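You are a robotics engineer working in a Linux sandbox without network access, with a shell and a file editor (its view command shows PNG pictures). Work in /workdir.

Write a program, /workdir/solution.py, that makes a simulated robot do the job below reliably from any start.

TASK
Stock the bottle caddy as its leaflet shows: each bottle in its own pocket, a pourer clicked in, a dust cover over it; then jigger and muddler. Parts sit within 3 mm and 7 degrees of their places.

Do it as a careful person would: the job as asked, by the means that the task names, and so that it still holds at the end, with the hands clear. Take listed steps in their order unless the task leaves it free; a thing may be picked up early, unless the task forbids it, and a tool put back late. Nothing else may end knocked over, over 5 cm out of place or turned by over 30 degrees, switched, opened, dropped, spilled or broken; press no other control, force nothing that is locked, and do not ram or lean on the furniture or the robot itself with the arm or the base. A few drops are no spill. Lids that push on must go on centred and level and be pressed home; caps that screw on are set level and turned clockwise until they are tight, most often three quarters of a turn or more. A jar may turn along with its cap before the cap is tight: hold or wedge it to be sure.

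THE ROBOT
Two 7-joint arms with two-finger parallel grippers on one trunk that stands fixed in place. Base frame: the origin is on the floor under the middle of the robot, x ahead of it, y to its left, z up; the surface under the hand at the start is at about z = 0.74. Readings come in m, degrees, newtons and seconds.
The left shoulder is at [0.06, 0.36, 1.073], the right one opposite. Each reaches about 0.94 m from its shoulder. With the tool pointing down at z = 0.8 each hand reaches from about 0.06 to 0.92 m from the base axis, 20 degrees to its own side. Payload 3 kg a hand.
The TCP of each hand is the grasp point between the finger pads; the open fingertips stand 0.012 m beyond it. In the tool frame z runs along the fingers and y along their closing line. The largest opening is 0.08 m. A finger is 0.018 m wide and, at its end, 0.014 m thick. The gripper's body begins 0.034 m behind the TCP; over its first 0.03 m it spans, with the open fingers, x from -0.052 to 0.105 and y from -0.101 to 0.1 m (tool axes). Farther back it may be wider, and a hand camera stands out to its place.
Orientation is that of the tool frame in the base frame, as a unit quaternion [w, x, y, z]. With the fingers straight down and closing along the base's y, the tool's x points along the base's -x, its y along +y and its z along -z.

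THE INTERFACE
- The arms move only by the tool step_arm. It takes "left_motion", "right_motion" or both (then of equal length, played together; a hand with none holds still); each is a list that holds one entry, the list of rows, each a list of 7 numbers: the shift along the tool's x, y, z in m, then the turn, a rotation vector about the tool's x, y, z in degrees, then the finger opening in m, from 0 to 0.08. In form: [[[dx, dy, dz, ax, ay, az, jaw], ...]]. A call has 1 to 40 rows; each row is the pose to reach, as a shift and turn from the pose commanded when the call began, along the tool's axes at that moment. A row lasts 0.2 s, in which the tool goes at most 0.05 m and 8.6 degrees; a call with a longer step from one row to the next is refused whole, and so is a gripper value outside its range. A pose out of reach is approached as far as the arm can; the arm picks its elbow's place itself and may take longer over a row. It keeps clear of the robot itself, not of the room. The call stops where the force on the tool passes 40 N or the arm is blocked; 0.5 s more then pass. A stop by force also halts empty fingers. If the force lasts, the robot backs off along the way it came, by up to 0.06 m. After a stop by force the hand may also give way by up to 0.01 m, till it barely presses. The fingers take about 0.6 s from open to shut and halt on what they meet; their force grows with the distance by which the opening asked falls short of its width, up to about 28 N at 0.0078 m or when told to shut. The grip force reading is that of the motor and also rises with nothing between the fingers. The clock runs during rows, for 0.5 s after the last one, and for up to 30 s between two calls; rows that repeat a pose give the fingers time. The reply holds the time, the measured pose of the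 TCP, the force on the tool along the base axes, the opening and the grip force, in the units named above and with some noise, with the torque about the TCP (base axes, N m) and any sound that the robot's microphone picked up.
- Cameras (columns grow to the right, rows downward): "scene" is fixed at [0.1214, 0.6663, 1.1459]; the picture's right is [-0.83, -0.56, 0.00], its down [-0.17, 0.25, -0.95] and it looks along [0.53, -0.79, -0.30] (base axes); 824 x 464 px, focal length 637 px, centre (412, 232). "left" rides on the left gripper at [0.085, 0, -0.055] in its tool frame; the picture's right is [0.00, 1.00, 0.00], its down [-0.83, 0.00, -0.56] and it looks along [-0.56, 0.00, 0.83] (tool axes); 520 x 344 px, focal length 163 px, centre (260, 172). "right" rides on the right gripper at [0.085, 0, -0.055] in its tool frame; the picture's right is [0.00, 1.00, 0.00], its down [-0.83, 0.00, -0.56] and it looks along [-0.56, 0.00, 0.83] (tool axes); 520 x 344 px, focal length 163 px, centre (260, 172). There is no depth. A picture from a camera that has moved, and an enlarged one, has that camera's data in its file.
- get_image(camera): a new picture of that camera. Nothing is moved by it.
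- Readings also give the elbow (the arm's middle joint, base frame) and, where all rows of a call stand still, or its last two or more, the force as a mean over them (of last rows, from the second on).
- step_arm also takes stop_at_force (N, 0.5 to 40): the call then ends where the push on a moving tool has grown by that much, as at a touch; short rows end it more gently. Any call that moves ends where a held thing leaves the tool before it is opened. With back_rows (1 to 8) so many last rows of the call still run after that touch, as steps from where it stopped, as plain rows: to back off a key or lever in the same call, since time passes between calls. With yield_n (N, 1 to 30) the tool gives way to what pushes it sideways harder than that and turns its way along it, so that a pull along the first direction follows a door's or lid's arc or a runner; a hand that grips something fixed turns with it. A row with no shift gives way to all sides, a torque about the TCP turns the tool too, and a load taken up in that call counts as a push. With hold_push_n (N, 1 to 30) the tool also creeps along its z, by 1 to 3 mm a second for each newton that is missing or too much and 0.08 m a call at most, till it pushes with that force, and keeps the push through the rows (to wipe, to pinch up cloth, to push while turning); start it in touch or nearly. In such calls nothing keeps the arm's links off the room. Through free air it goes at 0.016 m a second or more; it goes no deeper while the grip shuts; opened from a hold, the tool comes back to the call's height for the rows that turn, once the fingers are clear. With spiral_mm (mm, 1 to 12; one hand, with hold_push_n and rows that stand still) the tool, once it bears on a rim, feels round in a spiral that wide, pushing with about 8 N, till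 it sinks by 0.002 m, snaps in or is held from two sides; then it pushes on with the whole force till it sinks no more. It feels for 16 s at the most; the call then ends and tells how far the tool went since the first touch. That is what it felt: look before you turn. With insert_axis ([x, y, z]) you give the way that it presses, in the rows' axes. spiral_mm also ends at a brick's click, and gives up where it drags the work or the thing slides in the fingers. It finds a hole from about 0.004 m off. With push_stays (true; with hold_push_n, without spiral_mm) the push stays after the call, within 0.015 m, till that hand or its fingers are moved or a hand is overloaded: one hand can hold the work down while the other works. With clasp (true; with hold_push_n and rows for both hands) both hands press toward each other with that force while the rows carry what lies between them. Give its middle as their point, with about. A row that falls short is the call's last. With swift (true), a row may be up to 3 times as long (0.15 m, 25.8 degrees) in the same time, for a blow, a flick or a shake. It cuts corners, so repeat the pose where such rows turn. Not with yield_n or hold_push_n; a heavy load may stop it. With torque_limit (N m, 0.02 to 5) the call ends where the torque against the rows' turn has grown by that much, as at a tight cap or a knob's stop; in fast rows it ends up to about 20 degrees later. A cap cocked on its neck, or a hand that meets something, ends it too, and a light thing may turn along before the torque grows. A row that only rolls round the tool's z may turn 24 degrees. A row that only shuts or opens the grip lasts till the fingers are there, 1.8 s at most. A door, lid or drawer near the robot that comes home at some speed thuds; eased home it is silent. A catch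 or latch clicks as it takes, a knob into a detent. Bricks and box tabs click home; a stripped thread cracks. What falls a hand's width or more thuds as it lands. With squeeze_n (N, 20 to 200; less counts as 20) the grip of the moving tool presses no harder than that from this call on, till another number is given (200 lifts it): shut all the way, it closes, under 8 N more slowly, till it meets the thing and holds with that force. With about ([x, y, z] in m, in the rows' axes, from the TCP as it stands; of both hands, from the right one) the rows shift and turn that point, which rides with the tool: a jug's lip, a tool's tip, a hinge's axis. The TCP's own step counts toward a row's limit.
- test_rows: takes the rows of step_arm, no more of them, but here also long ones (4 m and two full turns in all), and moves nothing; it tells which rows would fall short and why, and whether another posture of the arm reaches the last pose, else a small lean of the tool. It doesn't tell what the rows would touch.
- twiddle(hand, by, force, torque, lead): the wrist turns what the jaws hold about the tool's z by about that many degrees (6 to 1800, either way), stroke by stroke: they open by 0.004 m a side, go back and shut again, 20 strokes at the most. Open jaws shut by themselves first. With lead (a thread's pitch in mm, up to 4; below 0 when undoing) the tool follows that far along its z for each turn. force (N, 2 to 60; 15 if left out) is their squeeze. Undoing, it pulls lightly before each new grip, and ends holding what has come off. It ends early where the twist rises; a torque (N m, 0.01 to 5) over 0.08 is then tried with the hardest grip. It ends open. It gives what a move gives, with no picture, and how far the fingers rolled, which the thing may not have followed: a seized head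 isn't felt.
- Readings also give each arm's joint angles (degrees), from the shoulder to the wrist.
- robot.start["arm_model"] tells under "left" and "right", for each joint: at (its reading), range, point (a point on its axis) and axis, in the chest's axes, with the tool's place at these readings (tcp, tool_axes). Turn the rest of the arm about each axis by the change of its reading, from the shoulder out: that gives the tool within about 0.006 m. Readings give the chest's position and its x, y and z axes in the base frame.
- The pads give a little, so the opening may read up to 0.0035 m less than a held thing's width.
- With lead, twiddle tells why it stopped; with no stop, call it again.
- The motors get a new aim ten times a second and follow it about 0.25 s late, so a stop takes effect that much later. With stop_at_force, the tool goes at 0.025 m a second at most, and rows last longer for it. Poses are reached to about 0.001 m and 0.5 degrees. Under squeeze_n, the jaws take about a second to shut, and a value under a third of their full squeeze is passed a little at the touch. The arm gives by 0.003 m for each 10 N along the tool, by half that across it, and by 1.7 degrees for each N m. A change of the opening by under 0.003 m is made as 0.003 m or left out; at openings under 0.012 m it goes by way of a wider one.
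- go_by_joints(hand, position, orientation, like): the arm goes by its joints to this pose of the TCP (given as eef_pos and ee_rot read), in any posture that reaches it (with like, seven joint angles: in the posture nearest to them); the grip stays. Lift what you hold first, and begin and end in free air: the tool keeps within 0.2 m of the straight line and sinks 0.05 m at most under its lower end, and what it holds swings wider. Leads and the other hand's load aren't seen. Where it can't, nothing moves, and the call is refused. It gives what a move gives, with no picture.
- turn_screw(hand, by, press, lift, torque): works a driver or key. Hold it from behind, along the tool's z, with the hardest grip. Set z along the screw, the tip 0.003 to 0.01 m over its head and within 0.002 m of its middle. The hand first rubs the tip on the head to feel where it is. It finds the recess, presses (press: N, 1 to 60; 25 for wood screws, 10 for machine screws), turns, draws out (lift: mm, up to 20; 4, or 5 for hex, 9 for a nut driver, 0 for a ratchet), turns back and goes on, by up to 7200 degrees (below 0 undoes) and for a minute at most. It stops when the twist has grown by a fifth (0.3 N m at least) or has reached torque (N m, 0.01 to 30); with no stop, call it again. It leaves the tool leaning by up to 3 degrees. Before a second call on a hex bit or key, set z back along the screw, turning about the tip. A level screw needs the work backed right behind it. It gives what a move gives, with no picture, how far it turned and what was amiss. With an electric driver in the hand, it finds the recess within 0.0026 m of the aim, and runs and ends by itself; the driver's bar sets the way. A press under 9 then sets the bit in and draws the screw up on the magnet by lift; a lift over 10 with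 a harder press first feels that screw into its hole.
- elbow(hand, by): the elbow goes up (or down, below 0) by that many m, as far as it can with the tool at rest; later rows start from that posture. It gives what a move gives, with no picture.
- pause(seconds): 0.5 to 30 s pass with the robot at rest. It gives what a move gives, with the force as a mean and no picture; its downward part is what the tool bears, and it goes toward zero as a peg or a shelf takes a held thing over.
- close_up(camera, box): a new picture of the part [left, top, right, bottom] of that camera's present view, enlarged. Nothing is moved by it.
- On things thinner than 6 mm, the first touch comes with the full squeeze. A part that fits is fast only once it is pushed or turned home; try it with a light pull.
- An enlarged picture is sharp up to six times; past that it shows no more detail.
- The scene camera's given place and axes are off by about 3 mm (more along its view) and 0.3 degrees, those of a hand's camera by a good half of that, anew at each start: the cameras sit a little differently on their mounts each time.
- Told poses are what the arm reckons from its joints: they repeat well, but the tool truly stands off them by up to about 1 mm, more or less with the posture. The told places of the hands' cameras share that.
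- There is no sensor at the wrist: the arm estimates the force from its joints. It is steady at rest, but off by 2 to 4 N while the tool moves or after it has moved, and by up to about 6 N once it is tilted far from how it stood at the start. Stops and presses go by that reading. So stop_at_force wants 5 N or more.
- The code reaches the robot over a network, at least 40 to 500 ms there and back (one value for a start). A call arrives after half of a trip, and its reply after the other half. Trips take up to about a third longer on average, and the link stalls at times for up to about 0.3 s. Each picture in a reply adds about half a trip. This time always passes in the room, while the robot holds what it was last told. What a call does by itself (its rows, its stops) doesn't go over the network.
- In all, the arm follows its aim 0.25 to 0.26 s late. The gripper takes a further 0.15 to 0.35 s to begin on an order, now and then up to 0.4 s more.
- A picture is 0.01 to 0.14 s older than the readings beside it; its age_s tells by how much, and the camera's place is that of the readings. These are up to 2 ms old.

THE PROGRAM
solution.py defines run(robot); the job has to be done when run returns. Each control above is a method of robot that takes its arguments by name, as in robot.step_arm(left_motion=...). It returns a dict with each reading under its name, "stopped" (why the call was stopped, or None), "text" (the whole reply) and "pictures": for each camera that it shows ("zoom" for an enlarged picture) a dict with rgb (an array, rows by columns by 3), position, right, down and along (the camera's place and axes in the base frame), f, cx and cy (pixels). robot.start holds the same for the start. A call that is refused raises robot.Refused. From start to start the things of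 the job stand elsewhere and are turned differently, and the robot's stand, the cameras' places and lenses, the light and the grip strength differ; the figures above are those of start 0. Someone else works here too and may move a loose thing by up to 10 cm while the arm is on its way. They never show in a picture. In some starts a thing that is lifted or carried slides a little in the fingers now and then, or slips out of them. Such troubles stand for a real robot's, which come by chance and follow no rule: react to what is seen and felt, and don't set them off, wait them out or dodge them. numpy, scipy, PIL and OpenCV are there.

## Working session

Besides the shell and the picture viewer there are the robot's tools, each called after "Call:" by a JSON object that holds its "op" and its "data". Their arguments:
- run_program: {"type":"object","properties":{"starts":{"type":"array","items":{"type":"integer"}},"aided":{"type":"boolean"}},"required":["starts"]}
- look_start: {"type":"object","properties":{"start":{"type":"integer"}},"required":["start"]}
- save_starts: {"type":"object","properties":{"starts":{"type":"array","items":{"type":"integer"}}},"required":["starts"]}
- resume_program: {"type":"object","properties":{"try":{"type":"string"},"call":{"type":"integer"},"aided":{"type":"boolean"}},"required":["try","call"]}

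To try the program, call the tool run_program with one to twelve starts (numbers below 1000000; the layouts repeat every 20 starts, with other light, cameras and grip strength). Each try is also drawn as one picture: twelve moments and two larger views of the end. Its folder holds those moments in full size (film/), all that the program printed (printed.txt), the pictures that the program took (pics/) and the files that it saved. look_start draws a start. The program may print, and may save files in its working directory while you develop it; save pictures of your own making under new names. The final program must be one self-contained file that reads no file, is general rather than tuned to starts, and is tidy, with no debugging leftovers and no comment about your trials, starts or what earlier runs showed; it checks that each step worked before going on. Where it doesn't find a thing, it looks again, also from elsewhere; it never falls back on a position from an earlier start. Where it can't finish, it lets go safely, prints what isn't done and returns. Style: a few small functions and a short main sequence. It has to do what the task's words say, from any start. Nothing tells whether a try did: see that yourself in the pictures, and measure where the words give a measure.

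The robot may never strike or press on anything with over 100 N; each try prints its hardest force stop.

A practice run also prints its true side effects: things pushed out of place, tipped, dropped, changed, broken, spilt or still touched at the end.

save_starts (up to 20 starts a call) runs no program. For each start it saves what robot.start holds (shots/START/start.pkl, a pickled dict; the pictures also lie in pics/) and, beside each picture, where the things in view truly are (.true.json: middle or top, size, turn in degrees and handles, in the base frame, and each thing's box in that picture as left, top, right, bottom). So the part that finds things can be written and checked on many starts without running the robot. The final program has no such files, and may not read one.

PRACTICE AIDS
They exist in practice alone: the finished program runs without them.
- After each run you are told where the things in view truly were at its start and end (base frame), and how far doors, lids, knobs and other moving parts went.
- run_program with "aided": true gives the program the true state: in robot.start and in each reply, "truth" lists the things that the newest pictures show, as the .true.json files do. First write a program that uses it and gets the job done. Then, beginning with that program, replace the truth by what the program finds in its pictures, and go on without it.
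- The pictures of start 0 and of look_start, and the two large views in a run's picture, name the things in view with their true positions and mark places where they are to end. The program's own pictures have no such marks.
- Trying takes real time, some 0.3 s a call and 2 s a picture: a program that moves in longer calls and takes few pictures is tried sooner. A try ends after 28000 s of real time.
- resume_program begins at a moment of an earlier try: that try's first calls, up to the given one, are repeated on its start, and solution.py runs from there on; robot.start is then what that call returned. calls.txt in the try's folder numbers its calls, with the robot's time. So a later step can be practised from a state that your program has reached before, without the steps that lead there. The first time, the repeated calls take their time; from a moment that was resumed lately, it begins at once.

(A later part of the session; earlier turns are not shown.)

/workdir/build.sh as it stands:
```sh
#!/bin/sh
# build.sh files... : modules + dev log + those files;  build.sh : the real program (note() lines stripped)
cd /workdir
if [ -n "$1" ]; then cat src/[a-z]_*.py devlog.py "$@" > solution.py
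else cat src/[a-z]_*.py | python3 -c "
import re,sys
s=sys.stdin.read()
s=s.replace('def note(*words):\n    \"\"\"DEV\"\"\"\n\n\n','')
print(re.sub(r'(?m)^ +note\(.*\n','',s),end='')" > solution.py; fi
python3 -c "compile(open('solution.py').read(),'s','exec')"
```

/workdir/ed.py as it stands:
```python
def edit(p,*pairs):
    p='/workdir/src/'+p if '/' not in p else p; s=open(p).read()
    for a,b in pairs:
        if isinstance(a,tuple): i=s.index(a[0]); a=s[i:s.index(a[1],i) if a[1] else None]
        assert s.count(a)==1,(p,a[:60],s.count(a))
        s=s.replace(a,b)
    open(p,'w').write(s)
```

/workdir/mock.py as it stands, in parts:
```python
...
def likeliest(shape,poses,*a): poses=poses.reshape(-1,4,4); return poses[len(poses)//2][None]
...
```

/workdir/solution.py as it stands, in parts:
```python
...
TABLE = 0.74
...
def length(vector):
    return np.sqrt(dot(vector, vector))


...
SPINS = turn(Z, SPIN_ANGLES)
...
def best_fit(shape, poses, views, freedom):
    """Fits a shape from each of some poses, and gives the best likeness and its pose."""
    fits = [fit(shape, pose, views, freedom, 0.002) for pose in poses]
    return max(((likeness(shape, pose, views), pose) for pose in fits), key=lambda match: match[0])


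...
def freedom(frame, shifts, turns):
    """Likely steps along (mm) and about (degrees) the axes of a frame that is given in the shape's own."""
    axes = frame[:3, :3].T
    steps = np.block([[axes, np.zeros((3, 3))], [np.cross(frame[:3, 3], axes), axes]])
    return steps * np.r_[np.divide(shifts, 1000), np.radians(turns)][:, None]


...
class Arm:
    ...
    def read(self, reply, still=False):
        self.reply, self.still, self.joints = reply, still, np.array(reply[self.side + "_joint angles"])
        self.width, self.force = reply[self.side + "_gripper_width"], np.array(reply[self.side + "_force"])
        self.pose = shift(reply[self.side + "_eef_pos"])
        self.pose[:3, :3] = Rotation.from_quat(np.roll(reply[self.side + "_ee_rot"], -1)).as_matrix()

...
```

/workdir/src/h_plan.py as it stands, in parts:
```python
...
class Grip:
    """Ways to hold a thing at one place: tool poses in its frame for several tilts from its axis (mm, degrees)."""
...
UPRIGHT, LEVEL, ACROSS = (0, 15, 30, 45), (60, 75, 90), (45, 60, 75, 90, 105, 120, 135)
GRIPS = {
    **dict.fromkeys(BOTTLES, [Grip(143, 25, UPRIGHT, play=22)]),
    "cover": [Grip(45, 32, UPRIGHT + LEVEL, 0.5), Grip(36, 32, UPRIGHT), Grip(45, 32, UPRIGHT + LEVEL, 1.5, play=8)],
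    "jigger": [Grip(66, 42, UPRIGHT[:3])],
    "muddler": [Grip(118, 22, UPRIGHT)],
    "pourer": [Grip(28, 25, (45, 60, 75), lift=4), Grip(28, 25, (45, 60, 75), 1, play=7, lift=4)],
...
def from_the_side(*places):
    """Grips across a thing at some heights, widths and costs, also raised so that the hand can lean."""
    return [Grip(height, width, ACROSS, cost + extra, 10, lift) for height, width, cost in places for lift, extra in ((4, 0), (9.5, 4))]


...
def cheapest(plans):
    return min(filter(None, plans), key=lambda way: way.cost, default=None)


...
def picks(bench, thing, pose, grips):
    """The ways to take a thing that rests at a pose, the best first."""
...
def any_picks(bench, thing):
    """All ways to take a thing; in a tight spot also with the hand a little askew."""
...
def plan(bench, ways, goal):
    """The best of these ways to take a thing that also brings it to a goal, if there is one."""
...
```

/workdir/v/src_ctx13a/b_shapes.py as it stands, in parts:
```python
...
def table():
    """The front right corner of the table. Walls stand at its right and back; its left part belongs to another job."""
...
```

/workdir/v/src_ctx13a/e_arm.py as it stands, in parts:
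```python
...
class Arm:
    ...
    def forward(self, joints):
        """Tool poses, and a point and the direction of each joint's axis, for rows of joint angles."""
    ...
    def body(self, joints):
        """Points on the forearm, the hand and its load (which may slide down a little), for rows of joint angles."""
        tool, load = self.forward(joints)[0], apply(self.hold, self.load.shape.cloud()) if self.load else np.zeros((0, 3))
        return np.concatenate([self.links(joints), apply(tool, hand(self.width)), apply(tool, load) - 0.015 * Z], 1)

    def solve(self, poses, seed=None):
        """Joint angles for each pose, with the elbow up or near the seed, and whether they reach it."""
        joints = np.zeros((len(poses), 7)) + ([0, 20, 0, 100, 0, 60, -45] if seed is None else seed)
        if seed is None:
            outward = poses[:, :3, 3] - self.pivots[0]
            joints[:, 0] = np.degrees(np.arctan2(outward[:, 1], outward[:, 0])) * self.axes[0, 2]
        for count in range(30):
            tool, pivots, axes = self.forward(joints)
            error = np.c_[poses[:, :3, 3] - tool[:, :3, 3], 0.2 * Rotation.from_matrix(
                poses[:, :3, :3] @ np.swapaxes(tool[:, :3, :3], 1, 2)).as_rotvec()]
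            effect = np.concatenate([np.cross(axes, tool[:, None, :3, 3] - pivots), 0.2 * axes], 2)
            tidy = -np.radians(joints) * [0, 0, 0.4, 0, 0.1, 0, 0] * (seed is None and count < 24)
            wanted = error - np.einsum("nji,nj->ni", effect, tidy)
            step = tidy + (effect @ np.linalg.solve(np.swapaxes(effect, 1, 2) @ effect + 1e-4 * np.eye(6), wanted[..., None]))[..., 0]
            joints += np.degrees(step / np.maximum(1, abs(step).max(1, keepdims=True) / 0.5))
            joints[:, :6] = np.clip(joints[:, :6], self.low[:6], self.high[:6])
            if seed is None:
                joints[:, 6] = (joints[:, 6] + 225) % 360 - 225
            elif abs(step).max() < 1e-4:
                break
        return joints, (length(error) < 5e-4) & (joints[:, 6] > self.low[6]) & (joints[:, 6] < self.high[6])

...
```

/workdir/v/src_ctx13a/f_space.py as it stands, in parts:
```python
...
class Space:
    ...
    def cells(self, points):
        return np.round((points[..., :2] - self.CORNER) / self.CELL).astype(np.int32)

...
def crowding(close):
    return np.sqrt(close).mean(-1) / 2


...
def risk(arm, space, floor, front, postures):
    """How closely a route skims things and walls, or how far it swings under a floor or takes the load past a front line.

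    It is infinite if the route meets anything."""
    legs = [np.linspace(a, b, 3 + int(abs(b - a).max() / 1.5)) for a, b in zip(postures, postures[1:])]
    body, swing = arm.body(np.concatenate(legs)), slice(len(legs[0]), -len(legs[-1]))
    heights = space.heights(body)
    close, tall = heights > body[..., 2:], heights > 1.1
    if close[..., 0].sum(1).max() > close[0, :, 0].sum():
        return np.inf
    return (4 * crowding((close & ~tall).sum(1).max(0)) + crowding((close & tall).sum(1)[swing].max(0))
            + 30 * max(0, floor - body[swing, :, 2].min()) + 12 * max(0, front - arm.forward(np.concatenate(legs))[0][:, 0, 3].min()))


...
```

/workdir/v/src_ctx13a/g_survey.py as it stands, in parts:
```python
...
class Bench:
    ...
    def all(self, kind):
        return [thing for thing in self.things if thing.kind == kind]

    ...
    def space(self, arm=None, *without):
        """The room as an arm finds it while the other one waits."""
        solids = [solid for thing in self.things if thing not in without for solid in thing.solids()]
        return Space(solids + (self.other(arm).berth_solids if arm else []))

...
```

```bash
cd /workdir && cat src/b_shapes.py src/c_sight.py
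```

```text
# ---------------------------------------------------------------- the shapes of the things

class Shape:
    """The edges and colours by which a thing is known, and the space that it fills."""

    def __init__(self):
        self.edges = np.zeros((0, 13))  # point, tangent, the normals of both faces, whether drawn by colour or shade
        self.limbs = np.zeros((0, 8))   # slices of round surfaces: middle, step along the axis, radius, slope
        self.discs = []                 # slices that can hide other edges: middle, radius
        self.spots = []                 # point, colour
        self.solids = []                # convex clouds of points

    def lathe(self, profile, drawn=(), at=(0, 0, 0), step=7):
        """Adds a round body. The profile's (height, radius) go up its outside and down its inside."""
        profile = np.array([(profile[0][0], 0), *profile, (profile[-1][0], 0)]) / 1000
        at, steps = np.array(at) / 1000, np.diff(profile, axis=0)
        for k, (height, radius) in enumerate(profile[1:-1]):
            before, after = unit(steps[k]), unit(steps[k + 1])
            if before[0] * after[1] - before[1] * after[0] < 1e-6:
                self.rim(at + height * Z, Z, radius, before, after, k in drawn, step)
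                self.discs.append((at + height * Z, radius))
            if steps[k + 1][0] > 0:
                self.tube(at + height * Z, at + profile[k + 2][0] * Z, radius, profile[k + 2][1], step)
        return self

    def rim(self, middle, axis, radius, before, after, drawn, step):
        """Adds a circular edge between two stretches of a profile."""
        count = max(10, int(2000 * np.pi * radius / step))
        out = turn(axis, np.arange(count) * 360 / count)[:, :3, 1]
        self.edges = np.r_[self.edges, np.c_[middle + radius * out, np.cross(axis, out) * 2 * np.pi * radius / count,
                                             before[0] * out - before[1] * axis, after[0] * out - after[1] * axis, [drawn] * count]]
        return self

    def tube(self, start, end, first, last, step):
        span = length(end - start)
        count = int(np.ceil(1000 * span / step))
        share = (np.arange(count)[:, None] + 0.5) / count
        self.limbs = np.r_[self.limbs, np.c_[start + share * (end - start), [(end - start) / count] * count,
                                             first + share * (last - first), [(last - first) / span] * count]]
        out = turn(Z, np.arange(0, 360, 30))[:, :3, 0]
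        self.solids.append(np.r_[start + first * out, end + last * out])
        return self

    def slab(self, corners, thickness=0, step=12):
        """Adds a plate, given its upper face's corners counterclockwise."""
        corners = np.array(corners) / 1000
        for a, b in zip(corners, np.roll(corners, -1, 0)):
            count = int(np.ceil(1000 * length(b - a) / step))
            points = a + (np.arange(count)[:, None] + 0.5) / count * (b - a)
            for depth, face in ((0, Z), (thickness / 1000, -Z)):
                rest = [*(b - a) / count, *face, *np.cross(unit(b - a), Z), 0]
                self.edges = np.r_[self.edges, np.c_[points - depth * Z, [rest] * count]]
        self.solids.append(corners)
        return self

    def cloud(self):
        return np.concatenate(self.solids)

    def sketch(self):
        """The shape with a third of its outline, for a quick search."""
        sketch = copy.copy(self)
        sketch.edges, sketch.limbs = self.edges[::3], self.limbs[::3]
        return sketch

    def top(self, height):
        """The shape with only the outline above a height."""
        top = copy.copy(self)
        top.edges, top.limbs = (rows[rows[:, 2] > height] for rows in (self.edges, self.limbs))
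        return top

    def turned(self, spin):
        """The shape turned about its axis."""
        turned = copy.copy(self)
        turned.edges, turned.limbs = (np.c_[apply(spin, rows[:, :count].reshape(-1, 3)).reshape(-1, count), rows[:, count:]]
                                      for rows, count in ((self.edges, 12), (self.limbs, 6)))
        return turned

    def holding(self, other, place):
        """The shape as it looks with another one standing at a place."""
        both = copy.copy(self)
        both.edges, both.limbs = (np.r_[mine, theirs + np.pad(place, (0, theirs.shape[1] - 3))]
                                  for mine, theirs in ((self.edges, other.edges), (self.limbs, other.limbs)))
        both.discs = self.discs + [(middle + place, radius) for middle, radius in other.discs]
        both.spots = [spot for spot in self.spots if length((spot[0] - place)[:2]) > 0.01]
        both.spots += [(point + place, colour) for point, colour in other.spots]
        return both

    def paint(self, colour, *points):
        self.spots += [(np.array(point) / 1000, colour) for point in points]
        return self

    def outline(self, eyes):
        """Points, tangents and visibility of the edges that show from each eye (all in the shape's frame)."""
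        eyes, edges, limbs = eyes[:, None], self.edges, self.limbs
        first, second = (dot(edges[:, k:k + 3], eyes - edges[:, :3]) > 0 for k in (6, 9))
        shown = [(first != second) | (first & (edges[:, 12] > 0))]
        points, tangents = ([np.broadcast_to(edges[:, k:k + 3], (*first.shape, 3))] for k in (0, 3))
        axis, sight = unit(limbs[:, 3:6]), eyes - limbs[:, :3]
        across = sight - dot(sight, axis)[..., None] * axis
        cos = ((limbs[:, 6] + limbs[:, 7] * dot(sight, axis)) / (length(across) + 1e-9))[..., None]
        for side in (-1, 1):
            out = cos * unit(across) + side * np.sqrt(np.clip(1 - cos ** 2, 0, 1)) * np.cross(axis, unit(across))
            points.append(limbs[:, :3] + limbs[:, 6:7] * out)
            tangents.append((axis + limbs[:, 7:8] * out) * length(limbs[:, 3:6])[:, None])
            shown.append(abs(cos[..., 0]) < 1)
        points, tangents, shown = (np.concatenate(part, 1) for part in (points, tangents, shown))
        rays = eyes - points
        for middle, radius in self.discs:
            way = (middle[2] - points[..., 2]) / (rays[..., 2] + 1e-12)
            shown &= (way < 1e-3) | (length(points + way[..., None] * rays - middle) > radius - 0.0002)
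        return points, tangents, shown


def rectangle(depth, width, z, x=0, y=0):
    return [(x + a * depth / 2, y + b * width / 2, z) for a, b in ((-1, -1), (1, -1), (1, 1), (-1, 1))]


def on_axis(*heights):
    return [(0, 0, height) for height in heights]


def ring(foot, top, radius):
    """The profile of a socket with a chamfered mouth."""
    return [(foot, radius), (top, radius), (top - 2.5, radius - 2.4), (foot, radius - 2.4)]


def bottle(colour, drawn, *heights):
    profile = [(0, 24), (36, 24), (39, 24), (88, 24), (90, 24), (100.5, 24), (126, 12.4), (155, 12.4),
               (155, 15.5), (160, 15.5), (160, 10.2), (140, 10.2)]
    return Shape().lathe(profile, drawn).paint(colour, *on_axis(*heights))


BOTTLES = ("rum", "cacao", "banana", "curacao")
POCKETS = dict(zip(BOTTLES, [(38.1, y, 16) for y in (111, 37, -37, -111)]))
SEATS = {**POCKETS, "jigger": (-45, 74, 16), "muddler": (-45, -74, 16)}
MUDDLER_STAND = (60, 0, 10)


def caddy():
    shape = Shape().slab(rectangle(146.7, 302.1, 16), 14.6)
    for (x, y, z), colour in zip(POCKETS.values(), ("white", None, "yellow", "blue")):
        shape.lathe(ring(z, 47.8, 28.2), (1,), (x, y, 0), 9).paint("dark", (x, y, 43))
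        if colour:
            shape.slab(rectangle(13.6, 56.5, z, 1.4, y), step=6).paint(colour, (1.4, y - 25, z), (1.4, y + 25, z))
    shape.lathe(ring(16, 24, 21.2), (1,), (*SEATS["jigger"][:2], 0))
    return shape.lathe(ring(16, 50, 15.5), (1,), (*SEATS["muddler"][:2], 0))


def block():
    shape = Shape().slab(rectangle(168.3, 109, 10), 10)
    for x, y in itertools.product((-50, 5), (-28, 28)):
        shape.lathe(ring(10, 27.7, 13.7), (1,), (x, y, 0))
    shape.lathe(ring(10, 39.6, 17.5), (1,), (*MUDDLER_STAND[:2], 0))
    return shape.paint("wood", *itertools.product((-76, -22, 34, 76), (-46, 46), [10]))


def leaflet():
    shape = Shape().slab([(0, -211, 2), (149, -211, 266), (149, 211, 266), (0, 211, 2)])
    shape.solids = [np.array(rectangle(4, 422, min(1.78 * x + 6, 266), x)) / 1000 for x in range(2, 200, 4)]
    return shape.paint("white", *[(x, y, 1.78 * x) for x in (8, 60, 140) for y in (-200, 200)])


def table():
    """The front right corner of the table. Walls stand at its right and back; its left part belongs to another job."""
    shape = Shape().slab(rectangle(543, 900, 0, 271.5, 450), step=10)
    shape.edges = shape.edges[(shape.edges[:, :2] < (0.54, 0.89)).all(1)]
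    shape.solids = np.array([rectangle(2000, 300, 2000, 0, -168), rectangle(300, 3000, 2000, 700, 1000),
                             rectangle(290, 200, 80, 175, 935), rectangle(500, 700, 260, 280, 1380)]) / 1000
    return shape.paint("any", (250, 250, 0))


def pourer(cork):
    """A pourer as far as it looks the same from all sides, given its cork's profile."""
    profile = [(1, 5.7), *cork, (22, 8.2), (22, 12), (27, 12.5), (32, 12.3), (35.3, 10.4), (35.3, 4.4)]
    shape = Shape().lathe(profile, (len(cork) + 2, len(cork) + 5), step=3).tube(0.0353 * Z, 0.054 * Z, 0.0044, 0.0037, 3)
    shape.solids += Shape().tube(0.054 * Z, 0.074 * Z, 0.004, 0.01, 3).solids
    return shape.paint("black", *on_axis(4, 10, 16)).paint("light", *on_axis(28))


def spout():
    """A pourer as it looks close up: with fins on its cork, and a spout that is bent toward x."""
    fins = [corner for height in (6.3, 11.3, 16.3) for corner in ((height - 1.3, 5.7), (height, 8.8), (height + 0.7, 5.7))]
    start, knee, tip = np.array([(0.5, 0, 54), (2.4, 0, 63.4), (7.6, 0, 73.3)]) / 1000
    shape = pourer([*fins, (19.5, 8.2)]).tube(start, knee, 0.0037, 0.0032, 1.5).tube(knee, tip, 0.0032, 0.0025, 1.5)
    return shape.rim(tip, unit(tip - knee), 0.0025, (1, 0), (0, -1), True, 0.6)


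SHAPES = {
    "rum": bottle("cream", (1, 4, 10), 45, 62, 80),
    "cacao": bottle("brown", (2, 3, 10), 20, 62, 105, 140),
    "banana": bottle("yellow", (2, 3, 10), 20, 62, 105, 140),
    "curacao": bottle("blue", (2, 3, 10), 20, 62, 105, 140),
    "cover": Shape().lathe([(0, 16), (59.4, 15.7)], step=5).paint("red", *on_axis(8, 30, 52)),
    "jigger": Shape().lathe([(0, 17.8), (30, 9), (74.5, 20.5), (74.5, 19.3), (32, 8)], (2,), step=5)
                     .paint("brass", *on_axis(8, 30, 55)),
    "muddler": Shape().lathe([(0, 12), (34, 12.2), (85, 7.8), (125, 10.9), (135, 7)], step=5)
                      .paint("beech", *on_axis(45, 70, 95, 122)),
    "pourer": pourer([(6, 8.2)]),
    "spout": spout(),
    "caddy": caddy(),
    "block": block(),
    "leaflet": leaflet(),
    "other leaflet": leaflet(),
    "table": table(),
}

# ---------------------------------------------------------------- finding things in pictures

COLOURS = {  # ranges of log(red / green), log(blue / green) and log(brightness)
    "red": ((0.7, 3), (-1.1, -0.1), (3, 6)),
    "brown": ((0.35, 1.05), (-1, -0.2), (0, 3.7)),
    "yellow": ((0.13, 0.45), (-4, -1.2), (3.4, 6)),
    "blue": ((-3, -0.1), (0.15, 3), (2.5, 6)),
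    "brass": ((0.15, 0.9), (-4, -0.9), (2.8, 6)),
    "wood": ((0.16, 0.4), (-1.1, -0.4), (3.7, 6)),
    "beech": ((0.35, 0.52), (-1.5, -0.85), (3.4, 6)),
    "dark": ((0.05, 0.55), (-0.55, -0.05), (0, 3.8)),
    "black": ((-0.02, 0.21), (-0.36, -0.04), (0, 3.4)),
    "white": ((-0.05, 0.15), (-0.3, 0), (4.7, 6)),
    "light": ((-0.1, 0.35), (-1, 0.1), (3.7, 6)),
    "cream": ((0, 0.16), (-0.42, -0.13), (3.5, 6)),
    "any": ((-9, 9), (-9, 9), (0, 9)),
}
GREY = np.array([0.06, -0.17, 0])  # the table's colour
HINT, FAIR, SURE = 0.06, 0.08, 0.15  # the scores from which a thing may be there, a large one is there, any one is there
ALIKE = 0.12  # the least likeness at which a close picture shows a thing
DIPS = {0: 1, 16: 0.92, -8: 0.85}  # the angles by which a lying pourer may dip its spout, and how readily each is believed


def sample(image, pixels):
    """The image's values at pixel places, zero outside it."""
    flat = (pixels.reshape(-1, 2) - 0.5).astype(np.float32)
    padded = np.pad(flat, ((0, -len(flat) % 512), (0, 0))).reshape(-1, 512, 2)
    values = cv2.remap(image, padded, None, cv2.INTER_LINEAR)
    return values.reshape(-1, *image.shape[2:])[:len(flat)].reshape(*pixels.shape[:-1], *image.shape[2:])


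def edge_field(rgb):
    """Thin ridges along all edges, about 1 high; their two parts tell the doubled angle of the edge's normal."""
    image = cv2.GaussianBlur(rgb.astype(np.float32), (0, 0), 1)
    gx, gy = cv2.Scharr(image, -1, 1, 0), cv2.Scharr(image, -1, 0, 1)
    xx, yy, xy = dot(gx, gx), dot(gy, gy), dot(gx, gy)
    strength = np.sqrt(xx + yy) + 1e-6
    peak = cv2.dilate(strength, np.ones((3, 3)))
    rise = peak - cv2.erode(strength, np.ones((7, 7)))
    gain = (strength / peak) ** 6 * (rise / peak) ** 2 * rise ** 2 / (rise ** 2 + (3 * np.percentile(strength, 30)) ** 2)
    return np.dstack([xx - yy, 2 * xy]) * (gain / strength ** 2)[..., None]


class Camera:
    """How a camera truly sits on its mount, and its colour cast."""

    def __init__(self):
        self.mount, self.cast = np.eye(4), np.zeros(3)


class View:
    """One picture, with what is worked out from it."""

    def __init__(self, picture, camera):
        self.picture, self.camera, self.rgb, self.f = picture, camera, picture["rgb"], picture["f"]
        self.centre, self.size = np.array([picture["cx"], picture["cy"]]), self.rgb.shape[1::-1]
        self.told = np.r_[np.array([picture[key] for key in ("right", "down", "along", "position")]).T, [[0, 0, 0, 1]]]
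        self.edges = edge_field(self.rgb)
        self.soft_edges = 2 * cv2.GaussianBlur(self.edges, (0, 0), 1.6)
        red, green, blue = np.log(cv2.GaussianBlur(self.rgb, (0, 0), 0.8) + np.float32(6)).transpose(2, 0, 1)
        self.tones = np.dstack([red - green, blue - green, (red + green + blue) / 3])

    @property
    def pose(self):
        return self.told @ self.camera.mount

    def reduced(self, point):
        """The picture with at most a pixel to the mm round a point, for a search in coarse steps."""
        scale = min(1, 1000 * length(self.pose[:3, 3] - point) / self.f)
        rgb = cv2.resize(self.rgb, None, fx=scale, fy=scale, interpolation=cv2.INTER_AREA)
        return View({**self.picture, "rgb": rgb, **{key: self.picture[key] * scale for key in ("f", "cx", "cy")}}, self.camera)

    def pixels(self, points):
        """Where points in the camera's frame show, and whether that is inside the picture."""
        pixels = self.centre + self.f * points[..., :2] / np.maximum(points[..., 2:], 0.01)
        return pixels, ((pixels > 2) & (pixels < np.subtract(self.size, 2))).all(-1)

    def project(self, points):
        return self.pixels((points - self.pose[:3, 3]) @ self.pose[:3, :3])

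    def tones_at(self, points):
        pixels, inside = self.project(points)
        return sample(self.tones, pixels) - self.camera.cast, inside

    def balance(self, points):
        """Corrects the camera's colour cast by points that lie mostly on the bare table."""
        tones, inside = self.tones_at(points)
        self.camera.cast += (np.median(tones[inside], 0) - GREY) * (1, 1, 0)

    def takes_in(self, middles, radius):
        """Whether any of a ball round each of these points is in the picture."""
        local, half = (middles - self.pose[:3, 3]) @ self.pose[:3, :3], np.divide(self.size, 2)
        return (abs(self.pixels(local)[0] - half) < half + self.f * radius / np.maximum(local[:, 2:], 0.01)).all(1)

    def outline(self, shape, poses):
        """The shape's edges at these poses: points in the camera's frame, pixels, normals, lengths in pixels."""
        local = inv(self.pose) @ poses
        points, tangents, shown = shape.outline(inv(local)[:, :3, 3])
        pixels, inside = self.pixels(apply(local, points))
        along = self.pixels(apply(local, points + tangents))[0] - pixels
        return apply(local, points), pixels, unit(along)[..., ::-1] * (1, -1), length(along) * (shown & inside)


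def edge_match(field, pixels, normals):
    x, y = np.moveaxis(normals, -1, 0)
    return np.clip(dot(sample(field, pixels), np.stack([x * x - y * y, 2 * x * y], -1)), -1, 1)


def edge_evidence(view, shape, poses):
    _, pixels, normals, spans = view.outline(shape, poses)
    return dot(spans, edge_match(view.soft_edges, pixels, normals)) / 30, spans.sum(-1) / 30


def colour_evidence(view, shape, poses):
    tones, inside = view.tones_at(apply(poses, np.array([point for point, _ in shape.spots])))
    excess = (tones - np.clip(tones, *np.transpose([COLOURS[name] for _, name in shape.spots], (2, 0, 1)))) / (0.07, 0.12, 0.2)
    return dot(inside, np.exp(-dot(excess, excess))), inside.sum(-1)


def agreement(evidence, shape, poses, views):
    """The share of the shape's outline or colours that the pictures bear out at each pose."""
    tally, cloud = np.zeros((2, len(poses))), shape.cloud()
    middles, radius = apply(poses, cloud.mean(0)[None])[:, 0], length(cloud - cloud.mean(0)).max()
    for view in views:
        near = np.flatnonzero(view.takes_in(middles, radius))
        for start in range(0, len(near), 1000):
            part = near[start:start + 1000]
            tally[:, part] += evidence(view, shape, poses[part])
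    return tally[0] / (tally[1] + 1)


def score(shape, pose, views):
    edges, colours = (agreement(evidence, shape, pose[None], views)[0] for evidence in (edge_evidence, colour_evidence))
    return edges * np.sqrt(colours)


def likeness(shape, pose, views):
    """Like the score, but by the outline alone: close up, the hand's shadow changes colours."""
    return agreement(edge_evidence, shape, pose[None], views)[0]


def hue(thing, views):
    """1 if the pictures show enough of a thing's colours at its pose, else less."""
    return min(1, np.sqrt(agreement(colour_evidence, thing.shape, thing.pose[None], views)[0] / 0.4))


def best_fit(shape, poses, views, freedom):
    """Fits a shape from each of some poses, and gives the best likeness and its pose."""
    fits = [fit(shape, pose, views, freedom, 0.002) for pose in poses]
    return max(((likeness(shape, pose, views), pose) for pose in fits), key=lambda match: match[0])


def likeliest(shape, poses, views, count=3):
    """The few poses at which the outline matches best."""
    poses = poses.reshape(-1, 4, 4)
    return poses[np.argsort(-agreement(edge_evidence, shape, poses, views))[:count]]


def ranked(shape, poses, views, keep=25000):
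    """Those poses at which the colours match, with a quick score for each."""
    poses = poses.reshape(-1, 4, 4)
    colours = agreement(colour_evidence, shape, poses, views)
    best = np.argsort(-colours)[:min(keep, (colours >= 0.35 * colours.max()).sum())]
    return poses[best], agreement(edge_evidence, shape.sketch(), poses[best], views) * np.sqrt(colours[best])


def search(shape, poses, views, count=1, **options):
    """The best matches of a resting shape near the given poses, best first: score and fitted pose."""
    (poses, values), found = ranked(shape, poses, views, **options), []
    middles = apply(poses, shape.cloud().mean(0)[None])[:, 0]
    while len(found) < count + 3 and values.max() > 0:
        best = np.argmax(values)
        pose = fit(shape, poses[best], views, resting(shape, poses[best]))
        found.append((score(shape, pose, views), pose))
        values[length(middles - middles[best]) < 0.03] = 0
    return sorted(found, key=lambda match: -match[0])[:count]


def fit(shape, pose, views, freedom, reach=0.003, calibrate=False):
    """Draws the shape's outline onto the edges that lie within about `reach` of it.

    Each row of freedom is a likely step (shift, turn in radians) in the shape's frame.
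    With calibrate, the mount of the views' camera is fitted too."""
    mount = np.diag([0.002] * 3 + [0.003] * 3)[:6 * calibrate]
    gone = np.zeros(len(freedom) + len(mount))
    views = [view for view in views if view.outline(shape, pose[None])[3].any()] or views[:1]
    for spread in np.geomspace(reach, 0.0002, 10):
        weight, pull = np.eye(len(gone)), -gone
        for view in views:
            points, pixels, normals, spans = (part[0] for part in view.outline(shape, pose[None]))
            points, pixels, normals, spans = (part[spans > 0] for part in (points, pixels, normals, spans))
            if not len(points):
                continue
            scale = view.f / points[:, 2:]
            blur = np.maximum(spread * scale, 1)
            offsets = np.linspace(-2.5, 2.5, 41) * blur
            match = edge_match(view.edges, pixels[:, None] + offsets[..., None] * normals[:, None], normals[:, None])
            match = np.maximum(match, 0) ** 2 * np.exp(-0.5 * (offsets / blur) ** 2)
            trust = match.max(1) * np.minimum(spans, 8) / 8 / blur[:, 0] ** 2
            push = scale * np.c_[normals, -dot(normals, points[:, :2]) / points[:, 2]]
            local = inv(view.pose) @ pose
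            effect = np.c_[np.c_[push @ local[:3, :3], np.cross(points - local[:3, 3], push) @ local[:3, :3]] @ freedom.T,
                           -np.c_[push, np.cross(points, push)] @ mount.T]
            weight = weight + effect.T * trust @ effect
            pull = pull + effect.T * trust @ (dot(match, offsets) / (match.sum(1) + 1e-9))
        step = np.linalg.solve(weight, pull)
        gone += step
        pose = pose @ twist(step[:len(freedom)] @ freedom)
        views[0].camera.mount = views[0].camera.mount @ twist(step[len(freedom):] @ mount)
    return pose


def twist(step):
    return shift(step[:3]) @ turn(step[3:], np.degrees(1))


def freedom(frame, shifts, turns):
    """Likely steps along (mm) and about (degrees) the axes of a frame that is given in the shape's own."""
    axes = frame[:3, :3].T
    steps = np.block([[axes, np.zeros((3, 3))], [np.cross(frame[:3, 3], axes), axes]])
    return steps * np.r_[np.divide(shifts, 1000), np.radians(turns)][:, None]


def level_frame(pose, point):
    """An upright frame at a point of a lying thing, with its x along the thing."""
    return shift(apply(pose, [point])[0]) @ turn(Z, np.degrees(np.arctan2(pose[1, 2], pose[0, 2])))


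def resting(shape, pose):
    """The freedom of a thing that stands or lies on a level surface."""
    if abs(pose[2, 2]) > 0.7:
        return freedom(np.eye(4), (4, 4, 0), (0, 0, 4))
    return freedom(inv(pose) @ level_frame(pose, shape.cloud().mean(0)), (4, 4, 0.7), (0, 0, 4))


def dipped(pose, dip):
    """The pose of a lying pourer that has rocked on its collar."""
    return level_frame(pose, 0.03 * Z) @ turn(Y, 90 + dip) @ shift(-0.03 * Z)


def fit_pourer(pose, views):
    """Finds how a lying pourer dips and where its spout is bent to: likeness, pose and shape."""
    fits, roll = [], freedom(np.eye(4), (0, 0, 0), (0, 0, 15))
    for (dip, trust), spin in itertools.product({round(angle(pose[:3, 2], Z)) - 90: 0.85, **DIPS}.items(), SPINS[::3]):
        start, shape = dipped(pose, dip), SHAPES["spout"].turned(spin)
        value, rolled = best_fit(shape, [start], views, np.r_[resting(shape, start), roll])
        upright = nearest_spin(rolled, start)
        fits.append((value * trust, upright, shape.turned(inv(upright) @ rolled)))
    return max(fits, key=lambda match: match[0])


def locate(thing, views):
    """Corrects the pose of a thing that close pictures show within a centimetre of it; gives the likeness, or else 0."""
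    shape, steps, pivot = SHAPES[thing.kind], np.arange(-0.01, 0.011, 0.002), shift(thing.middle())
    turns = turn(Z, [0] if thing.stands() else np.arange(-16, 17, 4))
    poses = shift(grid(steps, steps, 0).reshape(-1, 1, 3)) @ pivot @ turns @ inv(pivot) @ thing.pose
    value, pose = best_fit(shape, likeliest(shape, poses, views), views, resting(shape, thing.pose))
    if thing.kind == "pourer":
        value, pose, shape = fit_pourer(pose, views)
    note("spot", thing, value, pose)
    if value < ALIKE * (1.15 if thing.kind == "pourer" else 1.4):
        return 0
    thing.pose, thing.shape = pose, shape
    return value
```

```bash
cd /workdir && sed -i '/note("detour"/d' src/h_plan.py && ./build.sh && grep -n -i "note(\|DEV\|truth\|debug\|open(\|print" solution.py; awk '{ if (length($0)>130) c++ } END {print c, NR}' solution.py; awk '{ if (length($0)>m) m=length($0) } END {print m}' solution.py; python3 -m pyflakes solution.py 2>&1 | head; grep -n -B3 "^# -----" solution.py | head -70; cp solution.py v/solution_047.py
```

```text
1674:    print("Not done: bringing the hands clear.")
1701:        print(f"Stopped: {trouble}. Not done: {rest or 'the whole job'}.")
12 1702
142
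python3.13: No module named pyflakes
83-SPINS = turn(Z, SPIN_ANGLES)
84-
85-
86:# ---------------------------------------------------------------- the shapes of the things
--
289-    "table": table(),
290-}
291-
292:# ---------------------------------------------------------------- finding things in pictures
--
553-    thing.pose, thing.shape = pose, shape
554-    return value
555-
556:# ---------------------------------------------------------------- the arms
--
718-        return inside and pixel[1] < 0.6 * self.lens.size[1]
719-
720-
721:# ---------------------------------------------------------------- free space and travel
--
882-        travel(bench, arm, arm.berth, arm.rest)
883-
884-
885:# ---------------------------------------------------------------- the survey of the table
--
1166-            with contextlib.suppress(Trouble):
1167-                take_stock(bench, look_around(bench, middle), middle, 0.14, np.inf)
1168-
1169:# ---------------------------------------------------------------- choosing an arm and a grip
--
1357-    return first_move(bench, hemmed, None) if hemmed else first_move(bench, things, goal)
1358-
1359-
1360:# ---------------------------------------------------------------- taking a thing and putting it down
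--
1521-            put_back(bench, arm)
1522-        arm.load = None
1523-
1524:# ---------------------------------------------------------------- turning a pourer and clicking it in
--
1594-    raise Trouble("the pourer does not click in")
1595-
1596-
1597:# ---------------------------------------------------------------- the job
```

```bash
cd /workdir && grep -n ".\{126,\}" src/*.py | cut -c1-200; python3 - <<'E'
import ast,re
s=open('/workdir/solution.py').read(); t=ast.parse(s)
names=[n.name for n in ast.walk(t) if isinstance(n,(ast.FunctionDef,ast.ClassDef))]+[x.id for n in t.body if isinstance(n,ast.Assign) for tt in n.targets for x in ast.walk(tt) if isinstance(x,ast.Name)]
print([n for n in set(names) if len(re.findall(r'\b'+n+r'\b',s))<2])
print(sorted(((n.end_lineno-n.lineno+1,n.name) for n in ast.walk(t) if isinstance(n,ast.FunctionDef)),reverse=True)[:8])
E
```

```text
src/b_shapes.py:31:                                             before[0] * out - before[1] * axis, after[0] * out - after[1] * axis, [drawn] * count]]
src/c_sight.py:71:        return View({**self.picture, "rgb": rgb, **{key: self.picture[key] * scale for key in ("f", "cx", "cy")}}, self.camera)
src/c_sight.py:116:    excess = (tones - np.clip(tones, *np.transpose([COLOURS[name] for _, name in shape.spots], (2, 0, 1)))) / (0.07, 0.12, 0.2)
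src/e_arm.py:14:PALM = np.r_[box((-20, -92, -47), (20, 92, -34)), box((-20, -101, -125), (20, 101, -45)), box((-34, -60, -125), (34, 60, -60)),
src/e_arm.py:92:            step = tidy + (effect @ np.linalg.solve(np.swapaxes(effect, 1, 2) @ effect + 1e-4 * np.eye(6), wanted[..., None]))[..., 0]
src/f_space.py:31:        discs = [cv2.getStructuringElement(cv2.MORPH_ELLIPSE, (2 * round(margin / self.CELL) + 1,) * 2) for margin in self.MARGINS]
src/f_space.py:122:            + 30 * max(0, floor - body[swing, :, 2].min()) + 12 * max(0, front - arm.forward(np.concatenate(legs))[0][:, 0, 3].min()))
src/f_space.py:126:    """Brings the tool to a pose in free air: clear of all that is known, higher than what may be moved, a load over the table."""
src/g_survey.py:10:    "left": [(-0.14, 0.3, 0.32, 0), (0, 0.3, 0.32, 0), (-0.14, 0.1, 0.32, 0), (-0.1, 0.12, 0.23, -75), (-0.1, 0.12, 0.23, 75)],
src/g_survey.py:38:        return sum(4 * (length(poses[:, :3, 3] - pose[:3, 3]) < 0.01) * (abs(poses - pose).max((1, 2)) < 0.2) for pose in self.tried)
src/g_survey.py:107:        bench.move(caddy, fit(caddy.shape, caddy.pose, of_caddy, resting(caddy.shape, caddy.pose), 0.006, not bench.calibrated))
src/g_survey.py:190:    values = {rival: trust * locate(rival, views) * hue(rival, views) * has_room(bench, rival) for rival, trust in rivals.items()}
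src/g_survey.py:250:        costs += far + 4 * (space.intrusions(sights)[:, 1] > 0) + [0 if arm.sees(points.mean(0), pose) else 9 for pose in poses]
src/h_plan.py:34:    return [Grip(height, width, ACROSS, cost + extra, 10, lift) for height, width, cost in places for lift, extra in ((4, 0), (9.5, 4))]
src/h_plan.py:44:    "muddler": [Grip(122, 22, (60,), 2), Grip(75, 18, LEVEL, 3, lift=4), *from_the_side((12, 24, 6), (45, 24, 5), (85, 17, 5), (122, 22, 6))],
src/h_plan.py:48:            (28, 25, ACROSS, 0, 0, 0), (11, 19, ACROSS[2:], 1, 0, 0), (48, 9, ACROSS[2:5], 7, 0, 0), (27, 29, ACROSS, 2, -1.5, 30),
src/h_plan.py:121:    room = cv2.distanceTransform(np.uint8(space.levels[..., 0] <= TABLE), cv2.DIST_L2, 5)[tuple(space.cells(places).T[::-1])] * space.CELL
src/h_plan.py:151:            onward = way._replace(cost=0, blockers=[]) if target is None else plan(bench, picks(bench, thing, way.goal, grips), target)
src/h_plan.py:161:    way = None if goal is None else cheapest(plan(bench, picks(bench, thing, thing.pose, GRIPS[thing.kind]), goal) for thing in things)
src/h_plan.py:178:    things = [thing for thing in bench.loose() if thing.kind not in BOTTLES and length(pockets - thing.pose[:3, 3]).min() < 0.15]
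src/h_plan.py:179:    costs = [[min((way.cost for way in any_picks(state, thing)), default=np.inf) for state in (bench, later)] for thing in things]
src/j_pourer.py:16:    value, pose = best_fit(shown, likeliest(shown, seats[:, None] @ SPINS, views, 8), views, freedom(np.eye(4), (1, 1, 2), (0, 0, 15)))
src/j_pourer.py:63:    """Turns the spout of the pourer in a bottle to the caddy's right end and presses it home; tells whether there was one."""
src/z_main.py:12:    """Takes a thing of a kind so that it can go to its seat, first moving whatever is in the way; gives the arm that holds it."""
['run']
[(32, 'fit'), (23, 'two_views'), (21, 'solve'), (20, 'outline'), (18, 'travel'), (18, 'put_in'), (17, 'inspect'), (16, 'see_load')]
```

```bash
cd /workdir && cat > /tmp/e2.py <<'E'
from ed import edit
edit('b_shapes.py',('''        self.edges = np.r_[self.edges, np.c_[middle + radius * out, np.cross(axis, out) * 2 * np.pi * radius / count,
                                             before[0] * out - before[1] * axis, after[0] * out - after[1] * axis, [drawn] * count]]
''','''        faces = np.hstack([rise * out - spread * axis for rise, spread in (before, after)])
        tangents = np.cross(axis, out) * 2 * np.pi * radius / count
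        self.edges = np.r_[self.edges, np.c_[middle + radius * out, tangents, faces, [drawn] * count]]
'''))
edit('e_arm.py',('''            wanted = error - np.einsum("nji,nj->ni", effect, tidy)
            step = tidy + (effect @ np.linalg.solve(np.swapaxes(effect, 1, 2) @ effect + 1e-4 * np.eye(6), wanted[..., None]))[..., 0]
''','''            wanted, damped = error - np.einsum("nji,nj->ni", effect, tidy), np.swapaxes(effect, 1, 2) @ effect + 1e-4 * np.eye(6)
            step = tidy + (effect @ np.linalg.solve(damped, wanted[..., None]))[..., 0]
'''))
edit('f_space.py',('''        discs = [cv2.getStructuringElement(cv2.MORPH_ELLIPSE, (2 * round(margin / self.CELL) + 1,) * 2) for margin in self.MARGINS]
''','''        discs = [cv2.getStructuringElement(cv2.MORPH_ELLIPSE, (2 * round(margin / self.CELL) + 1,) * 2)
                 for margin in self.MARGINS]
'''),('''    return (4 * crowding((close & ~tall).sum(1).max(0)) + crowding((close & tall).sum(1)[swing].max(0))
            + 30 * max(0, floor - body[swing, :, 2].min()) + 12 * max(0, front - arm.forward(np.concatenate(legs))[0][:, 0, 3].min()))
''','''    lowest, foremost = body[swing, :, 2].min(), arm.forward(np.concatenate(legs))[0][:, 0, 3].min()
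    return (4 * crowding((close & ~tall).sum(1).max(0)) + crowding((close & tall).sum(1)[swing].max(0))
            + 30 * max(0, floor - lowest) + 12 * max(0, front - foremost))
'''),('''    """Brings the tool to a pose in free air: clear of all that is known, higher than what may be moved, a load over the table."""''',
'''    """Brings the tool to a pose in free air: clear of all that is known, above what may be moved, a load over the table."""'''))
edit('g_survey.py',('''        return sum(4 * (length(poses[:, :3, 3] - pose[:3, 3]) < 0.01) * (abs(poses - pose).max((1, 2)) < 0.2) for pose in self.tried)
''','''        return sum(4 * (length(poses[:, :3, 3] - pose[:3, 3]) < 0.01) * (abs(poses - pose).max((1, 2)) < 0.2)
                   for pose in self.tried)
'''))
edit('h_plan.py',('''    return [Grip(height, width, ACROSS, cost + extra, 10, lift) for height, width, cost in places for lift, extra in ((4, 0), (9.5, 4))]
''','''    return [Grip(height, width, ACROSS, cost + extra, 10, lift)
            for height, width, cost in places for lift, extra in ((4, 0), (9.5, 4))]
'''),('''Grip(75, 18, LEVEL, 3, lift=4), *from_the_side((12, 24, 6)''','''Grip(75, 18, LEVEL, 3, lift=4),
                *from_the_side((12, 24, 6)'''),
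('''            (28, 25, ACROSS, 0, 0, 0), (11, 19, ACROSS[2:], 1, 0, 0), (48, 9, ACROSS[2:5], 7, 0, 0), (27, 29, ACROSS, 2, -1.5, 30),
            (14, 30, ACROSS, 4, 4, 30), (46, 32, ACROSS[:6], 8, -3.5, 30), (16, 39, ACROSS, 2, 5.5, 62)]
''','''            (28, 25, ACROSS, 0, 0, 0), (11, 19, ACROSS[2:], 1, 0, 0), (48, 9, ACROSS[2:5], 7, 0, 0),
            (27, 29, ACROSS, 2, -1.5, 30), (14, 30, ACROSS, 4, 4, 30), (46, 32, ACROSS[:6], 8, -3.5, 30),
            (16, 39, ACROSS, 2, 5.5, 62)]
'''),('''    room = cv2.distanceTransform(np.uint8(space.levels[..., 0] <= TABLE), cv2.DIST_L2, 5)[tuple(space.cells(places).T[::-1])] * space.CELL
''','''    distances = cv2.distanceTransform(np.uint8(space.levels[..., 0] <= TABLE), cv2.DIST_L2, 5)
    room = distances[tuple(space.cells(places).T[::-1])] * space.CELL
'''),('''            onward = way._replace(cost=0, blockers=[]) if target is None else plan(bench, picks(bench, thing, way.goal, grips), target)
''','''            onward = (way._replace(cost=0, blockers=[]) if target is None
                      else plan(bench, picks(bench, thing, way.goal, grips), target))
'''),('''    way = None if goal is None else cheapest(plan(bench, picks(bench, thing, thing.pose, GRIPS[thing.kind]), goal) for thing in things)
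''','''    way = cheapest(plan(bench, picks(bench, thing, thing.pose, GRIPS[thing.kind]), goal) for thing in things if goal is not None)
'''),('''    costs = [[min((way.cost for way in any_picks(state, thing)), default=np.inf) for state in (bench, later)] for thing in things]
''','''    costs = [[min((way.cost for way in any_picks(state, thing)), default=np.inf) for state in (bench, later)]
             for thing in things]
'''))
edit('j_pourer.py',('''    value, pose = best_fit(shown, likeliest(shown, seats[:, None] @ SPINS, views, 8), views, freedom(np.eye(4), (1, 1, 2), (0, 0, 15)))
''','''    poses = likeliest(shown, seats[:, None] @ SPINS, views, 8)
    value, pose = best_fit(shown, poses, views, freedom(np.eye(4), (1, 1, 2), (0, 0, 15)))
'''))
import glob
for f in sorted(glob.glob('/workdir/src/[a-z]_*.py')):
    s=open(f).read().strip('\n')+'\n'
    open(f,'w').write(s if 'a_base' in f else '\n\n'+s)
E
PYTHONPATH=. python3 /tmp/e2.py && ./build.sh && grep -n ".\{131,\}" solution.py | cut -c1-100; diff v/solution_047.py solution.py | grep -c "^[<>]"; python3 - <<'E'
import numpy as np
A={};B={}
exec(open('/workdir/v/solution_047.py').read(),A); exec(open('/workdir/solution.py').read(),B)
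print(all(np.allclose(A['SHAPES'][k].edges,B['SHAPES'][k].edges) for k in A['SHAPES']), all(np.allclose(a.poses,b.poses) for k in A['ROUGH_GRIPS'] for a,b in zip(A['ROUGH_GRIPS'][k],B['ROUGH_GRIPS'][k])))
E
export OMP_NUM_THREADS=1 OPENBLAS_NUM_THREADS=1; timeout 300 python3 mock.py "[2]" | tail -n1 | cut -c1-400; cp solution.py v/solution_047.py
```

```text
49
True True
2  baR0<129,0,20> caR0<94,0,20> ruL0 cuR0 poR4<145,0,20>,r0,r0 poR5<45,0,20>,r15,r0 (pouw25>0.61,0.15)R8 poL2,r0,r0 (pouw39>0.64,0.21)R10<128,31,20> poR3,r0,r0 coL1<142,0,40> coR1<80,0,40> coR1<98,0,20> coR3 jiR0<104,0,0> muR0 END calls 635 clock 0.0 real 66 MB 221
```

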